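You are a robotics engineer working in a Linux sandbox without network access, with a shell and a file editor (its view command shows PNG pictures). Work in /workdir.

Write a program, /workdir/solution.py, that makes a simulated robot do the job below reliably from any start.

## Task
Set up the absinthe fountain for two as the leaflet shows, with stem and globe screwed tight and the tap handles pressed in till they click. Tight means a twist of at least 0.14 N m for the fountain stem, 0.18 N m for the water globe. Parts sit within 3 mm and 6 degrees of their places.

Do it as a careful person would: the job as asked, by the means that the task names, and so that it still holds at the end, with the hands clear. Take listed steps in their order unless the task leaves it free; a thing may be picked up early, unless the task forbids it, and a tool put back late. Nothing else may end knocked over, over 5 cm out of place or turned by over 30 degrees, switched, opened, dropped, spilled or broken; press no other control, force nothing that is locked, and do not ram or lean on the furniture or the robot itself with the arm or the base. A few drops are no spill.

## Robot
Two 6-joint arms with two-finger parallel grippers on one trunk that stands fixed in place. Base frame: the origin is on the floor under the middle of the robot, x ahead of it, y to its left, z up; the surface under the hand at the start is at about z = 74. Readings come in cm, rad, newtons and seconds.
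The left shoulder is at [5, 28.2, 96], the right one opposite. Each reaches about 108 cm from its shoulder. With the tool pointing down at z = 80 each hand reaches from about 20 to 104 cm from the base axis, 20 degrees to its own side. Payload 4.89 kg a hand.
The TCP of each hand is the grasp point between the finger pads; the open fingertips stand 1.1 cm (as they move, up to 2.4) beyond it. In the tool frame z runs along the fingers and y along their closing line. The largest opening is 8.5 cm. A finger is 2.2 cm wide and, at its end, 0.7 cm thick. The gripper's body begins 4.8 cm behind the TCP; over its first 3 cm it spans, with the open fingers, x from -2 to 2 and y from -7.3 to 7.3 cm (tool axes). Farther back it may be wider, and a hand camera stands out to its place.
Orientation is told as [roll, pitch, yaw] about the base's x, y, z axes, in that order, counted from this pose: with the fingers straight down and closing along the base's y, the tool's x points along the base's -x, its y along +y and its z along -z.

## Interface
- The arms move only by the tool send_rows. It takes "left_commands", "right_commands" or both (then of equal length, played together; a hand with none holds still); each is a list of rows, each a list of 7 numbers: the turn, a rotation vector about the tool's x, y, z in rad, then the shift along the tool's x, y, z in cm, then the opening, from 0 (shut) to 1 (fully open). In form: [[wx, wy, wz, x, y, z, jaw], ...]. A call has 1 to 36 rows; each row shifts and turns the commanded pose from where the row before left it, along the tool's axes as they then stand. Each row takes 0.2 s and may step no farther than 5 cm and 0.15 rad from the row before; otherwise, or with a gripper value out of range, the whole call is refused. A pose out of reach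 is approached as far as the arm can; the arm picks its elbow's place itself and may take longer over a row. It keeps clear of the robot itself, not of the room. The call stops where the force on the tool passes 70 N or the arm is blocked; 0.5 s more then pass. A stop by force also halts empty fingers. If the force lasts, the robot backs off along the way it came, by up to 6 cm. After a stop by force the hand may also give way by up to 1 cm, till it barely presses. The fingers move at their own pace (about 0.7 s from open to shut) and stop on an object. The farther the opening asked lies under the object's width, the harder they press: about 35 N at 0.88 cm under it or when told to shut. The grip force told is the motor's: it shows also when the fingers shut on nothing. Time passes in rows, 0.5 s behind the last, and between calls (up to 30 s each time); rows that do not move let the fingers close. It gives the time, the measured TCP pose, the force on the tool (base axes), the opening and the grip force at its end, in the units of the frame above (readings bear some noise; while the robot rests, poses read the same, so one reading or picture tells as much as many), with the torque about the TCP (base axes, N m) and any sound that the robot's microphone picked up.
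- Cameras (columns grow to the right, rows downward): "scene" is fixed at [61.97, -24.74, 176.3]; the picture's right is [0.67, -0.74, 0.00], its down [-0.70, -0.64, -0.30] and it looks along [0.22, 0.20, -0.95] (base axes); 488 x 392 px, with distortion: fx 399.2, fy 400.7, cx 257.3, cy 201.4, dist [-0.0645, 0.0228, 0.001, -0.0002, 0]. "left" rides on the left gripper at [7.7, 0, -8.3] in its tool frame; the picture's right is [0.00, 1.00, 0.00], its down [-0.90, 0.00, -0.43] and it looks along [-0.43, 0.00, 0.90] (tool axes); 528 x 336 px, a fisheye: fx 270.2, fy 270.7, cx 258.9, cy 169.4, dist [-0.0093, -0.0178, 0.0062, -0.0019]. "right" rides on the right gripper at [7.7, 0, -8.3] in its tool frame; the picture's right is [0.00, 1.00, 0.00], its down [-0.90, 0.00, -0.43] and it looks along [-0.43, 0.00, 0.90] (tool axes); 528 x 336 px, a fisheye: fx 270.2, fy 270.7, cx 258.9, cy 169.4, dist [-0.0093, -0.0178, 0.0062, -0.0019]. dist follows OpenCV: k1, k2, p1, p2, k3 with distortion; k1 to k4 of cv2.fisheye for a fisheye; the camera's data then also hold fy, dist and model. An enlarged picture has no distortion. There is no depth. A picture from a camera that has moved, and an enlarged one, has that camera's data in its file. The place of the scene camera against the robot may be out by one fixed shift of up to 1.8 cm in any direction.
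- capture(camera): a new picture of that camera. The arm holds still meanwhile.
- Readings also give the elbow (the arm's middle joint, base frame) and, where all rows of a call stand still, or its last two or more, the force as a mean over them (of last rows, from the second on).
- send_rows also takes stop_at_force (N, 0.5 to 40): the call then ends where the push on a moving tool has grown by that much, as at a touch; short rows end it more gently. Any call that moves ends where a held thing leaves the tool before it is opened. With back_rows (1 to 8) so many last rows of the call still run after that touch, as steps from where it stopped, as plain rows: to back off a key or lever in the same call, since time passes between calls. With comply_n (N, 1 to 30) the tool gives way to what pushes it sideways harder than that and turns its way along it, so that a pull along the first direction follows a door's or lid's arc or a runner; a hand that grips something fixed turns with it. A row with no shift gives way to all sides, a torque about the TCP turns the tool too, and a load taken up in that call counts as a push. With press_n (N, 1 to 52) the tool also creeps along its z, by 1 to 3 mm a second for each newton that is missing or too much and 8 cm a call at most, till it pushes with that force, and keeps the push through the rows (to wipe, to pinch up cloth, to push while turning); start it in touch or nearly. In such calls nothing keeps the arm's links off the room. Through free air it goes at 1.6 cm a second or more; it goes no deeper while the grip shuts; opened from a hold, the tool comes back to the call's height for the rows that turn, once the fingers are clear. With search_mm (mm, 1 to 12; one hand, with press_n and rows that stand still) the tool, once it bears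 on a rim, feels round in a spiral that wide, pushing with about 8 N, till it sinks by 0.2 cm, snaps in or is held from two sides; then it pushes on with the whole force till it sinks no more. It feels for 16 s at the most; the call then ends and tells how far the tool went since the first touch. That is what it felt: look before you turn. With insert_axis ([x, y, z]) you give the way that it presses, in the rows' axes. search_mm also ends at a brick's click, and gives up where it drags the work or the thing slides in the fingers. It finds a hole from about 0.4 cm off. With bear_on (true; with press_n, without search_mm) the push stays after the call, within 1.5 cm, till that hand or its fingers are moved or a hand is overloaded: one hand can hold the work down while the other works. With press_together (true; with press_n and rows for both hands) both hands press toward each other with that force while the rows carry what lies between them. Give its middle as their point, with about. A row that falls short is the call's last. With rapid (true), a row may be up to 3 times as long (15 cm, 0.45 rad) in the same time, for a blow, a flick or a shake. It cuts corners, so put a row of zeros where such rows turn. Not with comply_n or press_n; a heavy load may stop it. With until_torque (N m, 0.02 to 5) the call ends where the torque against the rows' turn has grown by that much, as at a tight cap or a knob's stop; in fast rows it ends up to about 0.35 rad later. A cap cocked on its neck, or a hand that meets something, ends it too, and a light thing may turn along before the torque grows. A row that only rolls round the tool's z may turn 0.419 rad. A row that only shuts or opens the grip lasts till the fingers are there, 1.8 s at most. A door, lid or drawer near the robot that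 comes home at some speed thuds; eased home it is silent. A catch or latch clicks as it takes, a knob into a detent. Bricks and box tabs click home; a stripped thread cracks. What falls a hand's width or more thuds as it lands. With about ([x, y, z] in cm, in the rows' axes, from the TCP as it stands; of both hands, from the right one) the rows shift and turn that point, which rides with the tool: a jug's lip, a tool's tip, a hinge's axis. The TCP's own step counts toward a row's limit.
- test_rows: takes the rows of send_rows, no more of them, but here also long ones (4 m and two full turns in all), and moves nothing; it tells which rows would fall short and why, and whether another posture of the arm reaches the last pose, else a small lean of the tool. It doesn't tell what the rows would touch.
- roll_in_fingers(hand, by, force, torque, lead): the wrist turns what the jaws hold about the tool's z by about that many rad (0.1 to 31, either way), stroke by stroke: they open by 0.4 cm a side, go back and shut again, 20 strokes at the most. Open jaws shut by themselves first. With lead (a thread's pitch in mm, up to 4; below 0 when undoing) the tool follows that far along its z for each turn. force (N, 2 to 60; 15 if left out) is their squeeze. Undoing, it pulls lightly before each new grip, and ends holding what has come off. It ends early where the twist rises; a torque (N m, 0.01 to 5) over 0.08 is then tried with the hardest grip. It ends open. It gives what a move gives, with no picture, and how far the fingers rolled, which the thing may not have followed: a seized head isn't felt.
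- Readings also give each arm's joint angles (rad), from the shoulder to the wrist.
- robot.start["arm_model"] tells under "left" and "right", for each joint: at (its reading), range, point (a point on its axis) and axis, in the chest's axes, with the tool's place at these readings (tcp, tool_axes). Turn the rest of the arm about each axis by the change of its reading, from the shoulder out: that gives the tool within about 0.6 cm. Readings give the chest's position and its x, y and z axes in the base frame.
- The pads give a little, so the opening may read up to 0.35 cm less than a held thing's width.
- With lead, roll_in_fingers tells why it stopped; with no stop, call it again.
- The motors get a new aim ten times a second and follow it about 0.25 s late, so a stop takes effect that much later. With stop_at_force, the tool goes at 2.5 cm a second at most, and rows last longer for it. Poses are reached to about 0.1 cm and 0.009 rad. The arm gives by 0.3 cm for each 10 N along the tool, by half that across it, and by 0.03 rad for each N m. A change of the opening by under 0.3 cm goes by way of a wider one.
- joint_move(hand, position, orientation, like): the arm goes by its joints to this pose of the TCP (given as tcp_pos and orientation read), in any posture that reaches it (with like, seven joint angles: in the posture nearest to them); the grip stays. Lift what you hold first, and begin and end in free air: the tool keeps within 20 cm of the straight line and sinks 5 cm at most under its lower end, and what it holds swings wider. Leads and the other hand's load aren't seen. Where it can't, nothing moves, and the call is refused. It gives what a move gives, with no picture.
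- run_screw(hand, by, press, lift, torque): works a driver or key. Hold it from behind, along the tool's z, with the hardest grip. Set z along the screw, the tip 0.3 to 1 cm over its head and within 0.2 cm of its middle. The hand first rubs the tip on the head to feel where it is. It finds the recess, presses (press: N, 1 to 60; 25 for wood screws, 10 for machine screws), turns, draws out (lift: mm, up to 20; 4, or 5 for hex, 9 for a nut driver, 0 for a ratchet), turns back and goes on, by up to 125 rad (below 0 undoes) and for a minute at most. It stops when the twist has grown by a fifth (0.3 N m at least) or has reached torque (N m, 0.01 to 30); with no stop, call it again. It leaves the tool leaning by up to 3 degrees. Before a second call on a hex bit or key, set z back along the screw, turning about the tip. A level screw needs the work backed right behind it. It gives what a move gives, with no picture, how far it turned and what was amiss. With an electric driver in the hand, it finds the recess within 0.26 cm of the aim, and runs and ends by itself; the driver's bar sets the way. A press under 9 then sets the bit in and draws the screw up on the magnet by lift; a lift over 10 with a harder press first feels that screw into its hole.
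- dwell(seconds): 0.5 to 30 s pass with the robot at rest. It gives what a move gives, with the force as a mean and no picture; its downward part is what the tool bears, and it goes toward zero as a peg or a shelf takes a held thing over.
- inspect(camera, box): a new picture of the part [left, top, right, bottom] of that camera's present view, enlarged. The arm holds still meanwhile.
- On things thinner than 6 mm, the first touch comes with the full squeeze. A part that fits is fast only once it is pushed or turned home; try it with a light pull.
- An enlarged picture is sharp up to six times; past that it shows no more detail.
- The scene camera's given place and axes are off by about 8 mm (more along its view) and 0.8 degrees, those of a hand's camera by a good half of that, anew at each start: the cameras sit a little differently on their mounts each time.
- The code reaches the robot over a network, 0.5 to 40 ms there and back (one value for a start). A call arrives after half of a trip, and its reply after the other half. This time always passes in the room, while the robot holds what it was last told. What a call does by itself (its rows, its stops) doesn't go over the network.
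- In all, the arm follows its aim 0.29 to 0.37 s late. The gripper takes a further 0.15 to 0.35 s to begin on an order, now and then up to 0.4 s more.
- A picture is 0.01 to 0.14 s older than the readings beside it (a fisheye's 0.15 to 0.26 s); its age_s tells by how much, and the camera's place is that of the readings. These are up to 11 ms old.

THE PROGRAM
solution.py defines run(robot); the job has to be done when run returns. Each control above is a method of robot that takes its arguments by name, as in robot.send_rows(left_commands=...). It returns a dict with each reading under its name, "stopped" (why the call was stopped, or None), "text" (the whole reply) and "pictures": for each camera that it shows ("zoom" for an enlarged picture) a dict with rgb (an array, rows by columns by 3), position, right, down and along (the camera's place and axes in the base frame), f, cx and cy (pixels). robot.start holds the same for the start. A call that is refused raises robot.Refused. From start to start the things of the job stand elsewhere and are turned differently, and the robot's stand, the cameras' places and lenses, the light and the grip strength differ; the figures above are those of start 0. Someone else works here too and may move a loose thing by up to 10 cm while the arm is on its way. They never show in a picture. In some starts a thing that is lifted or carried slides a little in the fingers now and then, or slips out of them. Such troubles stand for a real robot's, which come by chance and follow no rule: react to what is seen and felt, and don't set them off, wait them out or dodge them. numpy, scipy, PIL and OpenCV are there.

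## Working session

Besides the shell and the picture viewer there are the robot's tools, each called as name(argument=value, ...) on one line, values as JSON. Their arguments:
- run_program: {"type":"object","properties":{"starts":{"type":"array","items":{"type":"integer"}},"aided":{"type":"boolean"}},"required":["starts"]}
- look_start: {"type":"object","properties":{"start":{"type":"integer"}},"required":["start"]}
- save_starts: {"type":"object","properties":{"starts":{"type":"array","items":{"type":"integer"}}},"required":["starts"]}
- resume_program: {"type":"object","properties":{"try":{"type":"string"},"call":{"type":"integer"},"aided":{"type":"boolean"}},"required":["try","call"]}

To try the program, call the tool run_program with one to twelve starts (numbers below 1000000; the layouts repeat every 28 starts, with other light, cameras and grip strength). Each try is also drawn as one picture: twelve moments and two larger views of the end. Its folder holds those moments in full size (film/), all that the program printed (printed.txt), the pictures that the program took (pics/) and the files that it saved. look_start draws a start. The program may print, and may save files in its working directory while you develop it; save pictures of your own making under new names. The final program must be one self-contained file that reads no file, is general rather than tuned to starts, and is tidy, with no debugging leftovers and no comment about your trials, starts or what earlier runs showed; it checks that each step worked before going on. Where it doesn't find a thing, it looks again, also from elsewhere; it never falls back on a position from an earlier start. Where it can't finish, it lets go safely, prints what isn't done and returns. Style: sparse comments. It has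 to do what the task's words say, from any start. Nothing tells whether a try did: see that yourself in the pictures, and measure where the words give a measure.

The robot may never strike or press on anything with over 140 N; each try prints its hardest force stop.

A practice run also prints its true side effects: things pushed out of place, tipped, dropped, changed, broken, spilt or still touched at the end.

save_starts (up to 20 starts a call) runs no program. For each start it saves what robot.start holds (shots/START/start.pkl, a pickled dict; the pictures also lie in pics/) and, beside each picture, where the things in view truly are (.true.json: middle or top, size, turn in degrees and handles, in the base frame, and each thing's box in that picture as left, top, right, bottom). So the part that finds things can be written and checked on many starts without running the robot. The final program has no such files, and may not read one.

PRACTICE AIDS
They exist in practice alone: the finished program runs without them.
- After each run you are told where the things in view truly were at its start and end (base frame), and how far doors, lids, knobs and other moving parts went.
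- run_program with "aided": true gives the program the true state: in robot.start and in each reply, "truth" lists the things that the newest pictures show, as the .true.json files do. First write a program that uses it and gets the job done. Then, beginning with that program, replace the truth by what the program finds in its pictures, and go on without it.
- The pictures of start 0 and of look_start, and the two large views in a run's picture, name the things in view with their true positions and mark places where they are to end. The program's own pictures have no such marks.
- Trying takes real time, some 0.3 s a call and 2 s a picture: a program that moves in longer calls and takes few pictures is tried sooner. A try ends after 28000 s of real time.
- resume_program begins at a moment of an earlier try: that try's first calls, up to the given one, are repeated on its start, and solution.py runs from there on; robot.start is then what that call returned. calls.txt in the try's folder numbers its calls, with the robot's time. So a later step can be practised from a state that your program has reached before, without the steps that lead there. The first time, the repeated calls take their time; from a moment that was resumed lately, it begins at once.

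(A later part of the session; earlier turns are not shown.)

```bash
cd /workdir; cat src/a_geom.py src/b_kin.py src/c_cam.py src/d_shapes.py
```

```text
"""Sets up the absinthe fountain for two. Lengths are in cm, poses are 4x4 matrices in the base frame."""
import itertools
import math

import cv2
import numpy as np
from scipy import ndimage, optimize
from scipy.sparse import csgraph
from scipy.spatial import distance
from scipy.spatial.transform import Rotation

HANDS = ("left", "right")
UP = np.array([0.0, 0.0, 1.0])
TOOL_DOWN = np.diag([-1.0, 1.0, -1.0])
rad = math.radians


class Trouble(Exception):
    """A step did not work out."""


class Lost(Trouble):
    """A thing is not where it was taken to be."""

    def __init__(self, thing, how):
        super().__init__(f"the {thing.kind} {how}")
        self.thing = thing


# ---------------------------------------------------------------- poses

def vec(*a):
    return np.array(a, float)


def norm(v):
    return float(np.linalg.norm(v))


def unit(v):
    return np.asarray(v, float) / np.linalg.norm(v, axis=-1, keepdims=True)


def wrap(a, period=2 * math.pi):
    return (a + period / 2) % period - period / 2


def rot(w):
    return cv2.Rodrigues(np.asarray(w, float))[0]


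def rot_z(a):
    c, s = math.cos(a), math.sin(a)
    return np.array([[c, -s, 0], [s, c, 0], [0, 0, 1.0]])


def rotvec(R):
    return Rotation.from_matrix(R).as_rotvec()


def pose(p=(0, 0, 0), R=None):
    T = np.eye(4)
    T[:3, 3] = p
    if R is not None:
        T[:3, :3] = R
    return T


def inv(T):
    return pose(-T[:3, :3].T @ T[:3, 3], T[:3, :3].T)


def apply(T, P):
    return np.asarray(P, float) @ T[:3, :3].T + T[:3, 3]


def shifted(T, d):
    return pose(T[:3, 3] + d, T[:3, :3])


def turned(T, w, centre):
    """T turned by the rotation vector w about a point."""
    R = rot(w)
    return pose(centre + R @ (T[:3, 3] - centre), R @ T[:3, :3])


def yaw_of(T):
    return math.atan2(T[1, 0], T[0, 0])


def tilt_of(T):
    return math.acos(np.clip(T[2, 2], -1, 1))


def heading(a):
    return vec(math.cos(a), math.sin(a), 0)


def tool_axes(azimuth, pitch, roll=0.0):
    """Fingers lean from straight down toward the azimuth by pitch; at roll 0 the camera trails below."""
    return rot_z(azimuth) @ rot([0, -pitch, 0]) @ TOOL_DOWN @ rot_z(roll)


def between(A, B, step, turn):
    """Poses on the straight way from A (left out) to B."""
    d = B[:3, 3] - A[:3, 3]
    w = rotvec(A[:3, :3].T @ B[:3, :3])
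    n = max(1, math.ceil(norm(d) / step), math.ceil(norm(w) / turn))
    return [pose(A[:3, 3] + d * k / n, A[:3, :3] @ rot(w * k / n)) for k in range(1, n + 1)]


def tool_pose(reply, hand):
    R = Rotation.from_euler("xyz", reply[hand + "_orientation"]).as_matrix()
    return pose(reply[hand + "_tcp_pos"], R @ TOOL_DOWN)


# ---------------------------------------------------------------- the arm's kinematics and bulk

UPPER_ARM, FOREARM, WRIST, TOOL = 42.5, 39.22, 10.0, 24.21
SHOULDER_SIDE, WRIST_SIDE = 13.8, 13.4
JOINT_RANGE = np.array([[-2.9, 2.9], [-1.6, 1.9], [0.14, 2.8], [-1.1, 4.7], [0.3, 2.85], [-3.02, 3.02]])
FULL_OPENING = 8.5


def side_of(hand):
    return 1 if hand == "left" else -1


def other(hand):
    return "right" if hand == "left" else "left"


def arm_foot(hand):
    return vec(6, 42 * side_of(hand), 96)


def arm_plane(bearing):
    u = np.stack([np.cos(bearing), np.sin(bearing), 0 * bearing], 1)
    return u, np.cross(UP, u)


def joints_for(hand, T):
    """Joint angles (n, 6) for tool poses, in the posture the robot starts in; nan where out of reach."""
    T = np.asarray(T).reshape(-1, 4, 4)
    s = side_of(hand)
    x, z = T[:, :3, 0], T[:, :3, 2]
    d = T[:, :3, 3] - TOOL * z - arm_foot(hand)
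    with np.errstate(invalid="ignore", divide="ignore"):
        bearing = np.arctan2(d[:, 1], d[:, 0]) + s * np.arcsin(WRIST_SIDE / np.hypot(d[:, 0], d[:, 1]))
        u, n = arm_plane(bearing)
        a5 = unit(np.cross(z, n))
        r, h = ((d - WRIST * a5) * u).sum(1), d[:, 2] - WRIST * a5[:, 2]
        q3 = np.arccos((r * r + h * h - UPPER_ARM ** 2 - FOREARM ** 2) / (2 * UPPER_ARM * FOREARM))
        q2 = np.arctan2(r, h) - np.arctan2(FOREARM * np.sin(q3), UPPER_ARM + FOREARM * np.cos(q3))
        q4 = wrap(q2 + q3 - np.arctan2(-a5[:, 2], (a5 * u).sum(1)) - 1.8) + 1.8
        q5 = math.pi / 2 + s * np.arcsin(np.clip((z * n).sum(1), -1, 1))
        q6 = s * np.arctan2((np.cross(a5, x) * z).sum(1), -(a5 * x).sum(1))
    return np.stack([-s * bearing, q2, q3, q4, q5, q6], 1)


def joint_room(q):
    """How far joint angles are from their nearest limit; negative if out of range."""
    return np.nan_to_num(np.minimum(q - JOINT_RANGE[:, 0], JOINT_RANGE[:, 1] - q), nan=-1).min(-1)


def arm_at(hand, q):
    """Tool poses (n, 4, 4) and the centres of the balls that fill the arm (n, m, 3)."""
    s, foot = side_of(hand), arm_foot(hand)
    u, n = arm_plane(-s * q[:, 0])
    sin, cos = (lambda a: np.sin(a)[:, None]), (lambda a: np.cos(a)[:, None])
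    elbow = foot + UPPER_ARM * (sin(q[:, 1]) * u + cos(q[:, 1]) * UP)
    w1 = elbow + FOREARM * (sin(q[:, 1] + q[:, 2]) * u + cos(q[:, 1] + q[:, 2]) * UP)
    t = q[:, 1] + q[:, 2] - q[:, 3]
    a5 = cos(t) * u - sin(t) * UP
    z = sin(q[:, 4]) * np.cross(n, a5) - s * cos(q[:, 4]) * n
    x = -cos(q[:, 5]) * a5 + s * sin(q[:, 5]) * np.cross(z, a5)
    w2 = w1 - s * WRIST_SIDE * n
    w3 = w2 + WRIST * a5
    T = np.tile(np.eye(4), (len(q), 1, 1))
    T[:, :3] = np.stack([x, np.cross(z, x), z, w3 + TOOL * z], 2)
    inward = -s * n
    balls = [w1 + (elbow - w1) * k / 8 for k in range(8)]
    balls += [w1 - 2 * inward, w1 + 6.5 * inward, w2, w2 - 2.5 * a5, w2 + 5 * a5, w3, w3 - 2.5 * z, w3 + 4.5 * z]
    balls += [elbow + k * inward for k in (0, 7, 14.5)]
    balls += [elbow + (foot - elbow) * k / 7 + SHOULDER_SIDE * inward for k in range(1, 6)]
    return T, np.stack(balls, 1)


ARM_RADII = np.array([4.5] * 6 + [5, 5.8] + [4.6] * 8 + [6.4] * 3 + [5.8] * 5)


def fingertip(opening):
    """How far the fingertips stand beyond the TCP."""
    return 2.43 - 5.715 + math.sqrt(5.715 ** 2 - (opening / 2 - 0.55) ** 2)


def gripper_balls(opening):
    """Rows of x, y, z, radius in the tool frame; the first PAD_BALLS are the pads and their backs."""
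    a, tip = opening / 2, fingertip(opening)
    pad = [(x, a + 0.33, tip - 0.33 - z, 0.33) for x in (-0.77, 0, 0.77) for z in (0, 1, 2, 3.1)]
    pad += [(x, a + 0.75, tip - z, 0.65) for x in (-0.3, 0.3) for z in (1.25, 2.4, 3.5)]
    inner, outer = vec(a + 0.7, tip - 4.5), vec(a + 2.6, tip - 5.1)
    knuckle = vec(5.8 + 0.2 * a, -6.5 - 0.45 * a)
    links = [inner, (inner + outer) / 2, outer, (outer + knuckle) / 2, knuckle, 0.6 * inner + 0.4 * vec(1.3, -8)]
    links = [(x, y, z, 0.85) for y, z in links for x in (-1, 1)] + [(0, 1.8, -7.6, 2), (0, 3.6, -9, 2)]
    body = [(0, 0, -6.7, 1.85), (2.7, 0, -10.7, 1.2), (7.9, 0, -10.2, 2), (5.2, 0, -11.5, 1.1), (0, 0, -12.3, 3.9),
            (0, 0, -16, 4), (-4.7, 0, -9.6, 2), (-4.7, 0, -11.3, 2)]
    mirror = [1, -1, 1, 1]
    return np.vstack([pad, np.multiply(pad, mirror), links, np.multiply(links, mirror), body])


PAD_BALLS = 36


def gripper_parts(T, opening):
    """The gripper's balls at a tool pose, in groups whose hulls cover it."""
    balls = gripper_balls(opening)
    balls = np.c_[apply(T, balls[:, :3]), balls[:, 3] + np.where(np.arange(len(balls)) < PAD_BALLS, 0.12, 0.35)]
    return [*np.split(balls[:PAD_BALLS], 2), *balls[PAD_BALLS:, None]]


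# ---------------------------------------------------------------- cameras

MOUNT = pose((7.7, 0, -8.35), rot([-0.3487, -0.3492, 1.5424]))


class View:
    """A picture with its lens and the camera's pose (x right, y down, z along)."""

    def __init__(self, picture, camera, tool=None):
        self.rgb = np.ascontiguousarray(picture["rgb"])
        self.camera, self.tool, self.opening = camera, tool, FULL_OPENING
        self.f = vec(picture["f"], picture.get("fy") or picture["f"])
        self.c = vec(picture["cx"], picture["cy"]) - 0.5
        self.model = picture.get("model")
        self.dist = picture.get("dist")
        axes = np.column_stack([picture["right"], picture["down"], picture["along"]])
        self.told = pose(picture["position"], Rotation.from_matrix(axes).as_matrix())
        self.T = self.told
        self.size = vec(self.rgb.shape[1], self.rgb.shape[0])
        self.others, self.layers = [], {}

    def lens(self, Q):
        if self.model == "fisheye":
            r = np.maximum(np.hypot(Q[..., 0], Q[..., 1]), 1e-9)
            t = np.arctan2(r, Q[..., 2])
            t2 = np.minimum(t * t, 1.7)
            k = self.dist
            xy = Q[..., :2] * (t * (1 + t2 * (k[0] + t2 * (k[1] + t2 * (k[2] + t2 * k[3])))) / r)[..., None]
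        else:
            xy = Q[..., :2] / np.maximum(Q[..., 2:], 1e-3)
            if self.model == "radial":
                k1, k2, p1, p2, k3 = self.dist
                x, y = xy[..., 0], xy[..., 1]
                r2 = np.minimum(x * x + y * y, 1.0)
                g = 1 + r2 * (k1 + r2 * (k2 + r2 * k3))
                xy = np.stack([x * g + 2 * p1 * x * y + p2 * (r2 + 2 * x * x),
                               y * g + 2 * p2 * x * y + p1 * (r2 + 2 * y * y)], -1)
        return xy * self.f + self.c

    def project(self, P, T=None):
        T = self.T if T is None else T
        return self.lens((np.asarray(P, float) - T[:3, 3]) @ T[:3, :3])

    def rays(self, uv):
        uv = np.asarray(uv, float)
        guess = (uv - self.c) / self.f
        for _ in range(8):
            if self.model == "fisheye":
                t = np.maximum(np.linalg.norm(guess, axis=-1, keepdims=True), 1e-9)
                Q = np.concatenate([guess / t * np.sin(t), np.cos(t)], -1)
            else:
                Q = np.concatenate([guess, np.ones_like(guess[..., :1])], -1)
            guess = guess + (uv - self.lens(Q)) / self.f
        return unit(Q) @ self.T[:3, :3].T

    def on_plane(self, uv, z):
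        d = self.rays(uv)
        return self.T[:3, 3] + d * ((z - self.T[2, 3]) / np.minimum(d[..., 2:], -1e-6))

    def inside(self, uv, margin=0):
        return ((uv >= margin) & (uv <= self.size - 1 - margin)).all(-1)

    def scale(self, P):
        """Pixels to the cm at a point."""
        return self.f[0] / norm(P - self.T[:3, 3])

    def layer(self, make, *args):
        if (make, args) not in self.layers:
            self.layers[make, args] = make(self, *args)
        return self.layers[make, args]

    def pixels(self, uv, depth=250):
        """Flat pixel numbers, and whether the room shows there up to that depth."""
        u, v = (np.clip(uv[..., k] + 0.5, 0, self.size[k] - 1).astype(np.int32) for k in (0, 1))
        at = v * self.rgb.shape[1] + u
        return at, self.layer(open_sight).ravel()[at] >= depth


def open_sight(view):
    """For each pixel: how far the sight goes before it meets the robot itself."""
    free = np.full(view.rgb.shape[:2], 1000, np.float32)
    eye, around = view.T[:3, 3], ring(1, 0, 0.4)[0] @ view.T[:3, :3].T
    parts = [(norm(balls[:, :3].mean(0) - eye) - 0.5, balls) for balls in view.others]
    if view.tool is not None:
        parts += [(0, balls) for balls in gripper_parts(view.tool, view.opening)[:-7]]
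    for depth, balls in sorted(parts, key=lambda part: -part[0]):
        if (unit(balls[:, :3] - eye) @ view.T[:3, 2]).min() > 0.3:
            rim = view.project((balls[:, None, :3] + balls[:, 3, None, None] * around).reshape(-1, 3))
            cv2.fillConvexPoly(free, cv2.convexHull(rim.round().astype(np.int32)), depth)
    if view.model == "fisheye":
        y, x = np.indices(free.shape)
        free[np.hypot(x - view.c[0], y - view.c[1]) > view.f[0]] = 0
    free[:2] = free[-2:] = free[:, :2] = free[:, -2:] = 0
    return free


def smooth(view, blur):
    return cv2.GaussianBlur(np.log(view.rgb.astype(np.float32) + 25), (0, 0), blur)


def blueness(view):
    L = view.layer(smooth, 1.0)
    return L[..., 2] - L[..., 0]


def table_blue(view):
    L, blue = view.layer(smooth, 1.0), view.layer(blueness)
    return (blue > 0.14) & (L[..., 1] - L[..., 0] < 0.62 * blue)


def slopes(view):
    """Strength and direction of the edges."""
    L = view.layer(smooth, 1.0)
    gx, gy = cv2.Sobel(L, -1, 1, 0) / 8, cv2.Sobel(L, -1, 0, 1) / 8
    c, s = (gx * gx - gy * gy).mean(2), 2 * (gx * gy).mean(2)
    return np.hypot(c, s) ** 0.5, np.arctan2(s, c) / 2


def edge_maps(view, slop):
    """For eight directions: how clearly such an edge passes within slop pixels, less the clutter there."""
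    strength, angle = view.layer(slopes)
    y, x = np.indices(strength.shape, np.float32)
    dx, dy = np.cos(angle), np.sin(angle)
    beside = np.maximum(*(cv2.remap(strength, x + k * dx, y + k * dy, cv2.INTER_LINEAR) for k in (-1, 1)))
    crest = np.clip((strength - 0.008) / 0.04, 0, 1) * (strength >= 0.97 * beside)
    disc = cv2.getStructuringElement(cv2.MORPH_ELLIPSE, (2 * slop + 1,) * 2)
    maps = np.stack([cv2.GaussianBlur(cv2.dilate(crest * np.maximum(np.cos(2 * angle - k * math.pi / 4), 0) ** 2, disc),
                                      (0, 0), 0.5 + 0.3 * slop) for k in range(8)], -1)
    return (100 * (maps - 0.6 * maps.mean(-1, keepdims=True))).astype(np.int8).reshape(-1, 8)


def bare_table(view, slop):
    """Pixels that plainly show the table, and nothing else within slop pixels."""
    bare = view.layer(table_blue) & (view.layer(slopes)[0] < 0.035)
    return cv2.erode(bare.astype(np.uint8), np.ones((2 * slop + 1,) * 2, np.uint8)).astype(bool).ravel()


# ---------------------------------------------------------------- shapes

def polygon_distance(P, corners):
    e = np.roll(corners, -1, 0) - corners
    dx, dy = P[:, :1] - corners[:, 0], P[:, 1:2] - corners[:, 1]
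    t = np.clip((dx * e[:, 0] + dy * e[:, 1]) / (e * e).sum(1), 0, 1)
    d = np.sqrt(((dx - t * e[:, 0]) ** 2 + (dy - t * e[:, 1]) ** 2).min(1))
    crossed = ((dy < 0) != (dy < e[:, 1])) & ((dx * e[:, 1] < dy * e[:, 0]) == (e[:, 1] > 0))
    return np.where(crossed.sum(1) % 2, -d, d)


def along(path, step):
    """Evenly spread points on a polyline, with its directions there."""
    path = np.asarray(path, float)
    e = np.diff(path, axis=0)
    s = np.r_[0, np.cumsum(np.linalg.norm(e, axis=1))]
    n = max(1, round(s[-1] / step))
    at = (np.arange(n) + 0.5) * s[-1] / n
    k = np.searchsorted(s, at) - 1
    return path[k] + unit(e[k]) * (at - s[k])[:, None], unit(e[k])


def ring(r, z, step, x=0.0):
    a = np.linspace(0, 2 * math.pi, max(8, round(2 * math.pi * r / step)), endpoint=False)
    return np.c_[x + r * np.cos(a), r * np.sin(a), z + 0 * a], np.c_[-np.sin(a), np.cos(a), 0 * a]


def loop(corners, z):
    return [(x, y, z) for x, y in [*corners, corners[0]]]


def rectangle(x0, x1, y0, y1):
    return [(x0, y0), (x1, y0), (x1, y1), (x0, y1)]


def mirrored(half):
    return [(x, -y) for x, y in half] + half[::-1]


class Lathe:
    """A profile of (radius, height) turned about z. rings: its sharp edges and markings."""

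    def __init__(self, profile, rings=(), at=None):
        self.profile, self.rings = np.array(profile, float), rings
        self.at = np.eye(4) if at is None else at
        self.section = np.vstack([self.profile, self.profile[::-1] * [-1, 1]])
        r, (z0, z1) = self.profile[:, 0].max(), self.profile[[0, -1], 1]
        self.box = vec((-r, -r, z0), (r, r, z1))

    def distance(self, P):
        return polygon_distance(np.c_[np.hypot(P[:, 0], P[:, 1]), P[:, 2]], self.section)

    def skin(self, step):
        rz = np.vstack([along(self.profile, step)[0], self.profile[[0, self.profile[:, 0].argmax(), -1]]])
        return np.vstack([ring(r, z, step)[0] for r, z in rz])

    def edges(self, eye, step):
        out = [ring(r, z, step) for r, z in self.rings]
        rz, d = along(self.profile, step)
        with np.errstate(divide="ignore", invalid="ignore"):
            c = (d[:, 1] * rz[:, 0] - d[:, 0] * (rz[:, 1] - eye[2])) / (d[:, 1] * math.hypot(eye[0], eye[1]))
        keep = np.abs(c) < 0.97
        for sign in (1, -1):
            a = math.atan2(eye[1], eye[0]) + sign * np.arccos(c[keep])
            out.append(tuple(np.c_[v[keep, 0] * np.cos(a), v[keep, 0] * np.sin(a), v[keep, 1]] for v in (rz, d)))
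        return out


class Prism:
    """An outline drawn up along z."""

    def __init__(self, corners, z0, z1, at=None, edged=True):
        self.corners, self.z0, self.z1, self.edged = np.array(corners, float), z0, z1, edged
        self.at = np.eye(4) if at is None else at
        self.box = vec((*self.corners.min(0), z0), (*self.corners.max(0), z1))

    def distance(self, P):
        flat, high = polygon_distance(P, self.corners), np.maximum(self.z0 - P[:, 2], P[:, 2] - self.z1)
        return np.hypot(np.maximum(flat, 0), np.maximum(high, 0)) + np.minimum(np.maximum(flat, high), 0)

    def skin(self, step):
        levels = (self.z0, self.z1) if self.z1 - self.z0 > 0.3 else (self.z0,)
        return np.vstack([part for z in levels for part in (along(loop(self.corners, z), step)[0],
                                                           loop(self.corners, z))])

    def edges(self, eye, step):
        if not self.edged:
            return []
        if self.z1 - self.z0 < 0.3:
            return [along(loop(self.corners, (self.z0 + self.z1) / 2), step)]
        out = [along(loop(self.corners, z), step) for z in (self.z0, self.z1)]
        if len(self.corners) == 4:
            out += [along([(x, y, self.z0), (x, y, self.z1)], step) for x, y in self.corners]
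        return out


class Shape:
    """Solids and drawn lines. turns: how many turns about z look alike (0: all); core: where it plainly shows."""

    def __init__(self, solids, lines=(), turns=1, step=0.5, core=None):
        self.solids, self.lines, self.turns, self.step, self.core = solids, lines, turns, step, core
        self.skin = np.vstack([apply(s.at, s.skin(2.5 * step)) for s in solids])
        self.box = vec(self.skin.min(0), self.skin.max(0))
        self.middle = self.box.mean(0)
        self.radius = np.linalg.norm(self.skin - self.middle, axis=1).max()
        self.sketches = {}

    def distance(self, P, limit):
        """Signed distance from the surface; beyond limit only a lower bound."""
        best = np.full(len(P), np.inf)
        for s in self.solids:
            Q = (P - s.at[:3, 3]) @ s.at[:3, :3]
            d = np.maximum(s.box[0] - Q, Q - s.box[1]).max(1)
            near = d < limit
            if near.any():
                d[near] = s.distance(Q[near])
            best = np.minimum(best, d)
        return best

    def edges(self, eye, step=None):
        """Points and directions of the edges and outlines that show from eye, in the shape's frame."""
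        step = step or self.step
        parts = [along(line, step) for line in self.lines]
        for s in self.solids:
            parts += [(apply(s.at, p), d @ s.at[:3, :3].T) for p, d in s.edges(apply(inv(s.at), eye), step)]
        P, D = np.vstack([p for p, _ in parts]), np.vstack([d for _, d in parts])
        ways = np.geomspace(0.12, min(2 * self.radius, 16), 14)
        probes = P[:, None] + unit(eye - P)[:, None] * ways[:, None]
        seen = (self.distance(probes.reshape(-1, 3), 0.01).reshape(len(P), -1) > -0.025).all(1)
        return P[seen], D[seen]


def rod(r, x0, x1, z):
    return Lathe([(r, x0), (r, x1)], at=pose((0, 0, z), rot([0, math.pi / 2, 0])))


def block(length, width, height, **more):
    return Shape([Prism(rectangle(-length / 2, length / 2, -width / 2, width / 2), 0, height)], **more)


def quarter(x, y, r, start):
    return [(x + r * math.cos(a), y + r * math.sin(a)) for a in np.linspace(start, start - math.pi / 2, 5)]


TABLE_Z = 74.0
COASTER_X, COASTER_Z, HUB_Z, HUB_STUD = 9.7, 1.85, 4.0, 1.2
STEM_Z, STEM_STUD = 15.1, 3.2
BAR_Z, SOCKET_X, PIN = 2.2, 6.5, 1.6
GLOBE_Z, BASKET_DEPTH, BASKET_Z, LID_PLUG = 13.5, 3.05, 3.9, 0.6
GLASS_Z, SPOON_Z, SPOON_OFFSET, SUGAR = 10.6, 0.2, 2.65, 1.6

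SHAPES = {
    "base": Shape([
        Prism(mirrored(quarter(-11.8, 2.8, 2.7, math.pi) + quarter(9.5, 0.5, 5, math.pi / 2)), 0, 1.8),
        Lathe([(3.4, 1.8), (3.4, 2.1), (1.58, 3), (1.2, HUB_Z)], [(3.4, 2.1), (1.58, 3), (1.2, HUB_Z)]),
        Lathe([(0.37, HUB_Z), (0.37, HUB_Z + HUB_STUD)]),
        *[Lathe([(2.9, 1.8), (2.9, COASTER_Z)], [(2.9, COASTER_Z)], pose((x, 0, 0))) for x in (-COASTER_X, COASTER_X)],
    ], step=0.7),
    "stem": Shape([
        Lathe([(1.2, 0), (1.2, 1.4), (0.8, 2.2), (1.28, 5.1), (0.8, 9.3), (0.8, 10.2), (1.17, 10.8), (1.17, STEM_Z)],
              [(1.2, 0), (1.17, STEM_Z)]),
        Lathe([(0.37, STEM_Z), (0.37, STEM_Z + STEM_STUD)], [(0.3, STEM_Z + STEM_STUD)]),
    ], turns=0, step=0.4),
    "bar": Shape([
        Lathe([(1.8, 0), (1.8, BAR_Z)], [(1.8, 0), (1.8, BAR_Z), (0.46, BAR_Z)]),
        *[Lathe([(1, 0), (1, BAR_Z)], [(1, 0), (1, BAR_Z), (0.66, BAR_Z)], pose((x, 0, 0)))
          for x in (-SOCKET_X, SOCKET_X)],
        rod(0.49, -5.6, 5.6, 1.32), rod(0.36, 7.4, 9.5, 1.33), rod(0.36, -9.5, -7.4, 1.33),
        *[Lathe([(0.36, 0), (0.36, 1.2)], at=pose((x, 0, 0))) for x in (-COASTER_X, COASTER_X)],
    ], turns=2, step=0.4),
    "handle": Shape([
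        Lathe([(0.46, 0), (0.55, 0.15), (0.55, PIN)], [(0.46, 0)]),
        Lathe([(0.85, PIN), (0.85, 1.9), (0.4, 2.1)], [(0.85, PIN), (0.85, 1.9)]),
        Prism(rectangle(-1.27, 1.27, -0.24, 0.24), 2.1, 3.77),
    ], turns=2, step=0.22),
    "globe": Shape([
        Lathe([(1.6, 0), (1.6, 1.8)], [(1.6, 0), (1.6, 1.8)]),
        Lathe([(1.6, 1.8), (3.9, 3), (5, 5.4), (4.72, 8.5), (3.05, 11.1), (2.9, 11.5)], [(5.03, 5.2), (5.03, 5.7)]),
        Lathe([(2.9, 11.5), (2.9, GLOBE_Z)], [(2.9, 11.5), (2.9, GLOBE_Z), (2.6, GLOBE_Z)]),
    ], turns=0, step=0.6, core=[(0, 0, 0.7), (2.8, 0, 12.5), (-2.8, 0, 12.5), (0, 2.8, 12.5), (0, -2.8, 12.5)]),
    "basket": Shape([
        Lathe([(2.45, 0), (2.45, BASKET_DEPTH)], [(2.45, 0)]),
        Lathe([(2.9, BASKET_DEPTH), (2.9, BASKET_Z)], [(2.9, BASKET_DEPTH), (2.9, BASKET_Z), (2.15, BASKET_Z)]),
    ], turns=0),
    "lid": Shape([
        Lathe([(2.1, 0), (2.1, LID_PLUG)]),
        Lathe([(2.9, LID_PLUG), (2.9, 0.9), (1, 1.9), (0.5, 2), (0.5, 2.4), (0.9, 2.7), (0.9, 3.6), (0.5, 4)],
              [(2.9, LID_PLUG), (2.9, 0.9), (0.9, 2.7), (0.9, 3.6), (0.5, 4)]),
    ], turns=0, step=0.4),
    "glass": Shape([
        Lathe([(2.55, 0), (2.55, 0.3), (0.75, 0.9), (0.75, 2.3), (1.9, 3.7), (2.9, GLASS_Z)],
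              [(2.55, 0.15), (2.9, GLASS_Z)]),
    ], turns=0, core=[(0, 0, 2.5), (0, 0, 4), (2.4, 0, 9), (-2.4, 0, 9), (0, 2.4, 9), (0, -2.4, 9)]),
    "spoon": Shape([
        Prism(mirrored([(-6.95, 1), (-6.75, 1.45), (-6.25, 1.7), (-0.5, 1.7), (1, 0.58), (1.01, 0.39), (6.6, 0.63),
                        (6.96, 0.3)]), 0, SPOON_Z),
    ], [loop(rectangle(x, x + 1.2, y - 0.15, y + 0.15), SPOON_Z)
        for x, ys in ((-4.62, (-0.8, 0, 0.8)), (-2.82, (-0.8, 0, 0.8)), (-1.12, (-0.4, 0.4))) for y in ys], step=0.45),
    "sugar": block(SUGAR, SUGAR, SUGAR, turns=4, step=0.25),
    "board": Shape([Prism(rectangle(-10.5, 10.5, -5, 5), 0, 1.2)]
                   + [Lathe([(0.33, 1.2), (0.33, 2.2)], at=pose((x, 0, 0))) for x in (-6.5, 5)], step=1),
    "drying block": block(10.4, 4.8, 2, turns=2, step=0.7),
    "spoon rest": Shape([Prism(rectangle(x - 0.5, x + 0.5, -5.5, 5.5), 0, 1.2) for x in (-3.75, 3.75)]
                        + [Prism(rectangle(-3.25, 3.25, -1.3, 1.3), 0, 0.5)], turns=2, step=0.7),
    "leaflet": Shape([
        Prism([(0, 0), (19.3, 0), (16, 26.5), (15.3, 26.5)], -21.4, 21.4, pose(R=vec((0, 0, 1), (1, 0, 0), (0, 1, 0))),
              edged=False),
    ], [[(-21, 0, 0), (21, 0, 0), (21, 15.3, 26.5), (-21, 15.3, 26.5), (-21, 0, 0)]], step=1.5,
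        core=[(x, 0.577 * z, z) for z in (1, 9) for x in (-20, 20, 0, -10, 10)]),
}
```

```bash
cd /workdir; cat src/e_world.py src/f_robot.py
```

```text
# ---------------------------------------------------------------- the room, and ways through it

TABLE_SIZE = vec(70, 106)
ROOMY = 2.5


class Thing:
    def __init__(self, kind, T):
        self.kind, self.shape, self.T = kind, SHAPES[kind], T
        self.placed = False

    def middle(self):
        return apply(self.T, self.shape.middle)

    def skin(self):
        return apply(self.T, self.shape.skin)

    def distance(self, P, limit):
        d = np.linalg.norm(P - self.middle(), axis=1) - self.shape.radius
        near = d < limit
        if near.any():
            Q = (P[near] - self.T[:3, 3]) @ self.T[:3, :3]
            d[near] = self.shape.distance(Q, limit[near] if np.ndim(limit) else limit)
        return d


class Arm:
    """load: the held thing; grip: its pose in the tool frame; aim: the commanded pose."""

    def __init__(self, hand):
        self.hand, self.mount = hand, MOUNT
        self.T = self.aim = self.force = self.torque = self.load = self.grip = None
        self.opening = self.width = self.held_width = FULL_OPENING

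    def joints(self):
        return joints_for(self.hand, self.T)[0]

    def bulk(self):
        """Centres and radii of balls round the whole arm."""
        balls = np.array([(0, 0, -12, 7), (6, 0, -10, 4), (0, 4, -5, 4), (0, -4, -5, 4), (0, 3, 0, 3), (0, -3, 0, 3)])
        arm = arm_at(self.hand, self.joints()[None])[1][0]
        return np.vstack([arm, apply(self.T, balls[:, :3])]), np.r_[ARM_RADII, balls[:, 3]]

    def parts(self):
        return [*np.column_stack(self.bulk())[:len(ARM_RADII), None], *gripper_parts(self.T, self.width)]


class World:
    """The table's frame has x toward its back wall and y toward its side wall."""

    def __init__(self):
        self.things, self.table = [], None
        self.floor, self.arms_apart = TABLE_Z, 1.5
        self.arms = {hand: Arm(hand) for hand in HANDS}

    def all(self, kind):
        return [t for t in self.things if t.kind == kind]

    def one(self, kind):
        return next(iter(self.all(kind)), None)

    def standing(self):
        return [t for t in self.things if all(t is not arm.load for arm in self.arms.values())]

    def from_rim(self, P):
        """How far points lie inside the table's edge."""
        Q = apply(inv(self.table), P)[..., :2]
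        return np.minimum((TABLE_SIZE / 2 - np.abs(Q)).min(-1), (Q.sum(-1) + TABLE_SIZE.sum() / 2 - 7) / 1.41)

    def distance(self, P, limit, things=None, floor=True):
        d = P[:, 2] - self.floor if floor else np.full(len(P), np.inf)
        low, high = P.min(0) - limit.max(), P.max(0) + limit.max()
        for thing in self.standing() if things is None else things:
            middle, radius = thing.middle(), thing.shape.radius
            if (middle + radius > low).all() and (middle - radius < high).all():
                near = np.flatnonzero(P[:, 2] - limit < middle[2] + radius)
                d[near] = np.minimum(d[near], thing.distance(P[near], limit[near]))
        return d

    def touching(self, thing):
        """The thing and those it stands on or against."""
        skin = thing.skin()
        return [thing] + [t for t in self.standing() if t is not thing and t.distance(skin, 0.4).min() < 0.4]

    def slack(self, hand, q, opening, skip=(), load=None, near=None):
        """Room left round arm, gripper and load (points in the tool frame), up to ROOMY, for each posture.
        The pads need no room to speak of from the table and the near things."""
        T, arm = arm_at(hand, q)
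        balls = gripper_balls(opening)
        grip = balls[:, :3] @ T[:, :3, :3].transpose(0, 2, 1) + T[:, None, :3, 3]
        P = np.concatenate([grip, arm], 1)
        radii = np.r_[balls[:, 3] + np.where(np.arange(len(balls)) < PAD_BALLS, 0.05, 0.2), ARM_RADII + 1]
        limit = np.tile(radii + ROOMY, len(q))
        far = [t for t in self.standing() if t not in skip and t not in (near or ())]
        room = (self.distance(P.reshape(-1, 3), limit, far, near is None).reshape(len(q), -1) - radii).min(1)
        if near is not None:
            d = self.distance(P.reshape(-1, 3), limit, [t for t in near if t not in skip]).reshape(len(q), -1) - radii
            room = np.minimum(room, np.minimum(20 * d[:, :PAD_BALLS].min(1), 2 * d[:, PAD_BALLS:].min(1)))
        own = np.linalg.norm(arm[:, :7, None] - grip[:, None, -8:], axis=-1) - balls[-8:, 3]
        room = np.minimum(room, own.min((1, 2)) - 4)
        if load is not None:
            Q = load @ T[:, :3, :3].transpose(0, 2, 1) + T[:, None, :3, 3]
            d = self.distance(Q.reshape(-1, 3), np.full(Q.size // 3, ROOMY), far)
            room = np.minimum(room, d.reshape(len(q), -1).min(1) - 0.1)
            P, radii = np.concatenate([P, Q[:, ::8]], 1), np.r_[radii, np.ones(Q[:, ::8].shape[1])]
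        P, radii = P[:, PAD_BALLS - 1:], radii[PAD_BALLS - 1:]
        from_walls = (TABLE_SIZE / 2 + [1.5, 0] - apply(inv(self.table), P)[..., :2]).min(-1) - radii
        room = np.minimum(room, 2.5 * from_walls.min(1))
        centres, sizes = self.arms[other(hand)].bulk()
        apart = (distance.cdist(P.reshape(-1, 3), centres) - sizes).min(1).reshape(len(q), -1) - radii
        return np.minimum(np.minimum(room, apart.min(1) - self.arms_apart), ROOMY)

    def carried(self, hand):
        arm = self.arms[hand]
        return None if arm.load is None else apply(arm.grip, arm.load.shape.skin)

    def in_sight(self, hand, eyes, target, skip):
        """Whether no thing, nor the other arm, stands between the eyes and a point."""
        P = (target + (eyes - target)[:, None] * np.linspace(0.08, 0.9, 24)[:, None]).reshape(-1, 3)
        d = self.distance(P, np.ones(len(P)), [t for t in self.standing() if t not in skip], floor=False)
        balls = np.vstack(self.arms[other(hand)].parts()[:len(ARM_RADII)] + self.arms[other(hand)].parts()[-8:])
        d = np.minimum(d, (distance.cdist(P, balls[:, :3]) - balls[:, 3]).min(1))
        return d.reshape(len(eyes), -1).min(1) > 0.5

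    def viewpoints(self, hand, target, ranges, skip=(), pitches=range(-20, 65, 12), rolls=(0,)):
        """Free tool poses from which the hand's camera sees a point clear of the fingers."""
        arm = self.arms[hand]
        sight = rot([0, -0.52, 0]) @ UP
        poses = np.array([pose(target - R @ (MOUNT[:3, 3] + far * sight), R) for far in ranges for pitch in pitches
                          for azimuth in range(-180, 180, 15) for roll in rolls
                          for R in [tool_axes(rad(azimuth), rad(pitch), rad(roll))]])
        q = joints_for(hand, poses)
        keep = joint_room(q) > 0.15
        if keep.any():
            keep[keep] = self.slack(hand, q[keep], arm.opening, load=self.carried(hand)) > ROOMY - 0.5
        if keep.any():
            keep[keep] = self.in_sight(hand, (poses[keep] @ MOUNT)[:, :3, 3], target, skip)
        return poses[keep], q[keep]

    def route(self, hand, goal, opening):
        """Postures from the present one to the goal pose, joined by free straight moves of the joints."""
        arm, load = self.arms[hand], self.carried(hand)
        ends = [arm.T, goal]
        poses = list(ends)
        for T in ends:
            back = -unit(T[:3, 2] * [1, 1, 0] + [1e-3, 0, 0])
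            poses += [shifted(T, up * UP + out * back) for up, out in
                      ((4, 0), (9, 0), (16, 0), (28, 0), (0, 6), (0, 13), (4, 7), (10, 12), (20, 14), (32, 20), (4, 24))]
            poses += [shifted(T, 5 * UP + 9 * side * np.cross(back, UP)) for side in (1, -1)]
        rng = np.random.default_rng(0)
        for _ in range(70):
            bearing = rng.uniform(-1.1, 0.3) * side_of(hand)
            p = arm_foot(hand) + rng.uniform(45, 90) * heading(bearing) + rng.uniform(2, 34) * UP
            poses.append(pose(p, tool_axes(bearing + rng.normal(0, 0.7), rng.uniform(0, 1.1), rng.normal(0, 0.7))))
        q = joints_for(hand, np.array(poses))
        if np.isnan(q[:2]).any():
            return None
        q = q[np.r_[True, True, joint_room(q[2:]) > 0.05]]
        room = self.slack(hand, q, opening, load=load)
        T = arm_at(hand, q)[0]

        def wanted(T):
            ramps = [room[k] + 0.25 * np.linalg.norm(T[:, :3, 3] - ends[k][:3, 3], axis=1) - 0.25 for k in (0, 1)]
            return np.minimum(np.minimum(*ramps), ROOMY - 0.5)

        keep = room >= wanted(T)
        q, T = q[keep], T[keep]
        cost = distance.cdist(T[:, :3, 3], T[:, :3, 3]) + 22 * distance.cdist(q, q) + 12
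        free = set()
        for _ in range(250):
            before = csgraph.dijkstra(cost, indices=0, return_predecessors=True)[1]
            if before[1] < 0:
                return None
            path = [1]
            while path[0]:
                path.insert(0, before[path[0]])
            for a, b in zip(path, path[1:]):
                if (a, b) not in free:
                    way = np.linspace(q[a], q[b], max(4, int(cost[a, b] / 2.2)))
                    if (self.slack(hand, way, opening, load=load) < wanted(arm_at(hand, way)[0])).any():
                        cost[a, b] = cost[b, a] = 0
                        break
                    free.add((a, b))
            else:
                return q[path]
        return None


# ---------------------------------------------------------------- moving and looking

def eased(length, top, gain):
    """Fractions of a way, with steps that grow and shrink by gain and stay under top."""
    n = 1
    while True:
        steps = np.minimum(np.minimum(np.arange(1, n + 1), np.arange(n, 0, -1)) * gain, top)
        if steps.sum() >= length:
            return np.cumsum(steps) / steps.sum()
        n += 1


class Rig:
    def __init__(self, robot, world):
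        self.robot, self.world, self.arms = robot, world, world.arms
        self.read(robot.start)

    def read(self, reply):
        self.reply = reply
        for hand, arm in self.arms.items():
            arm.T, arm.width = tool_pose(reply, hand), reply[hand + "_gripper_width"]
            arm.force = vec(*reply.get(hand + "_mean force", reply[hand + "_ft_force"]))
            arm.torque = vec(*reply[hand + "_ft_torque"])
            if arm.load is not None:
                arm.load.T = arm.T @ arm.grip
            off = None if arm.aim is None else inv(arm.aim) @ arm.T
            if off is None or norm(off[:3, 3]) > 0.5 or norm(rotvec(off[:3, :3])) > 0.04:
                arm.aim = arm.T

    def check_loads(self):
        for arm in self.arms.values():
            if arm.load is not None and arm.width < max(arm.held_width - 0.3, (arm.held_width + arm.opening) / 2 - 0.1):
                thing, arm.load = arm.load, None
                raise Lost(thing, "slipped out of the fingers")

    def follow(self, ways, still=2, **options):
        """Sends the hands through their lists of poses; returns why it stopped early, if it did."""
        rows, count = {}, max(map(len, ways.values())) + still
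        for hand, poses in ways.items():
            arm = self.arms[hand]
            steps = [inv(a) @ b for a, b in zip([arm.aim, *poses], poses)]
            steps += [np.eye(4)] * (count - len(steps))
            jaw = min(1.0, arm.opening / FULL_OPENING)
            rows[hand] = [[*rotvec(D[:3, :3]).tolist(), *D[:3, 3].tolist(), jaw] for D in steps]
        for first in range(0, count, 36):
            reply = self.robot.send_rows(**{h + "_commands": r[first:first + 36] for h, r in rows.items()}, **options)
            for hand, poses in ways.items():
                if reply["stopped"]:
                    self.arms[hand].aim = None
                elif poses:
                    self.arms[hand].aim = poses[min(first + 35, len(poses) - 1)]
            self.read(reply)
            self.check_loads()
            if reply["stopped"]:
                break
        return reply["stopped"]

    def line(self, hand, goal, speed=2.0, still=2, **options):
        A = self.arms[hand].aim
        d, w = goal[:3, 3] - A[:3, 3], rotvec(A[:3, :3].T @ goal[:3, :3])
        poses = [pose(A[:3, 3] + s * d, A[:3, :3] @ rot(s * w)) for s in eased(max(norm(d), 32 * norm(w)), speed, 0.7)]
        return self.follow({hand: poses}, still, **options)

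    def shift(self, hand, d, speed=2.0, **options):
        return self.line(hand, shifted(self.arms[hand].aim, d), speed, **options)

    def travel(self, hand, goal):
        arm = self.arms[hand]
        path = self.world.route(hand, goal, arm.opening if arm.load is None else arm.width)
        if path is None:
            raise Trouble(f"no free way for the {hand} arm")
        path[0] = joints_for(hand, arm.aim)[0]
        poses = []
        for a, b in zip(path, path[1:]):
            T = arm_at(hand, np.linspace(a, b, 17))[0]
            turn = Rotation.from_matrix(T[1:, :3, :3] @ T[:-1, :3, :3].transpose(0, 2, 1)).magnitude()
            length = 16 * max(np.linalg.norm(np.diff(T[:, :3, 3], axis=0), axis=1).max(), 32 * turn.max())
            poses += list(arm_at(hand, a + np.outer(eased(length, 4.4, 1.5 if arm.load is None else 1.0), b - a))[0])
        stopped = self.follow({hand: poses}, still=3)
        if stopped:
            raise Trouble(f"the {hand} arm was stopped on its way: {stopped}")

    def settle(self, hand, point, goal, within=0.06, tries=4):
        """Shifts the hand till a point of the tool frame is at the goal, sideways."""
        arm = self.arms[hand]
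        for _ in range(tries):
            miss = goal - apply(arm.T, point)
            if norm(miss[:2]) < within and abs(miss[2]) < 2.5 * within:
                break
            self.follow({hand: [shifted(arm.aim, 0.85 * miss)]})

    def jaws(self, hand, opening):
        self.arms[hand].opening = opening
        self.follow({hand: []}, still=1)

    def view(self, camera, picture):
        view = View(picture, camera)
        if camera != "scene":
            arm = self.arms[camera]
            view.tool, view.T, view.opening = arm.T, arm.T @ arm.mount, arm.width
        view.others = [part for arm in self.arms.values() if arm.hand != camera for part in arm.parts()]
        return view

    def capture(self, camera):
        return self.view(camera, self.robot.capture(camera=camera)["pictures"][camera])

    def zoom(self, hand, points):
        """A picture of the points from where the hand is, enlarged as far as they allow."""
        lens = self.view(hand, self.robot.start["pictures"][hand])
        uv = np.clip(lens.project(points), 0, lens.size)
        half = max(0.56 * np.ptp(uv, axis=0).max() + 8, 37)
        if half > 150:
            return self.capture(hand)
        centre = np.clip((uv.min(0) + uv.max(0)) / 2, half, lens.size - half)
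        box = np.r_[centre - half, centre + half].round().astype(int).tolist()
        return self.view(hand, self.robot.inspect(camera=hand, box=box)["pictures"]["zoom"])
```

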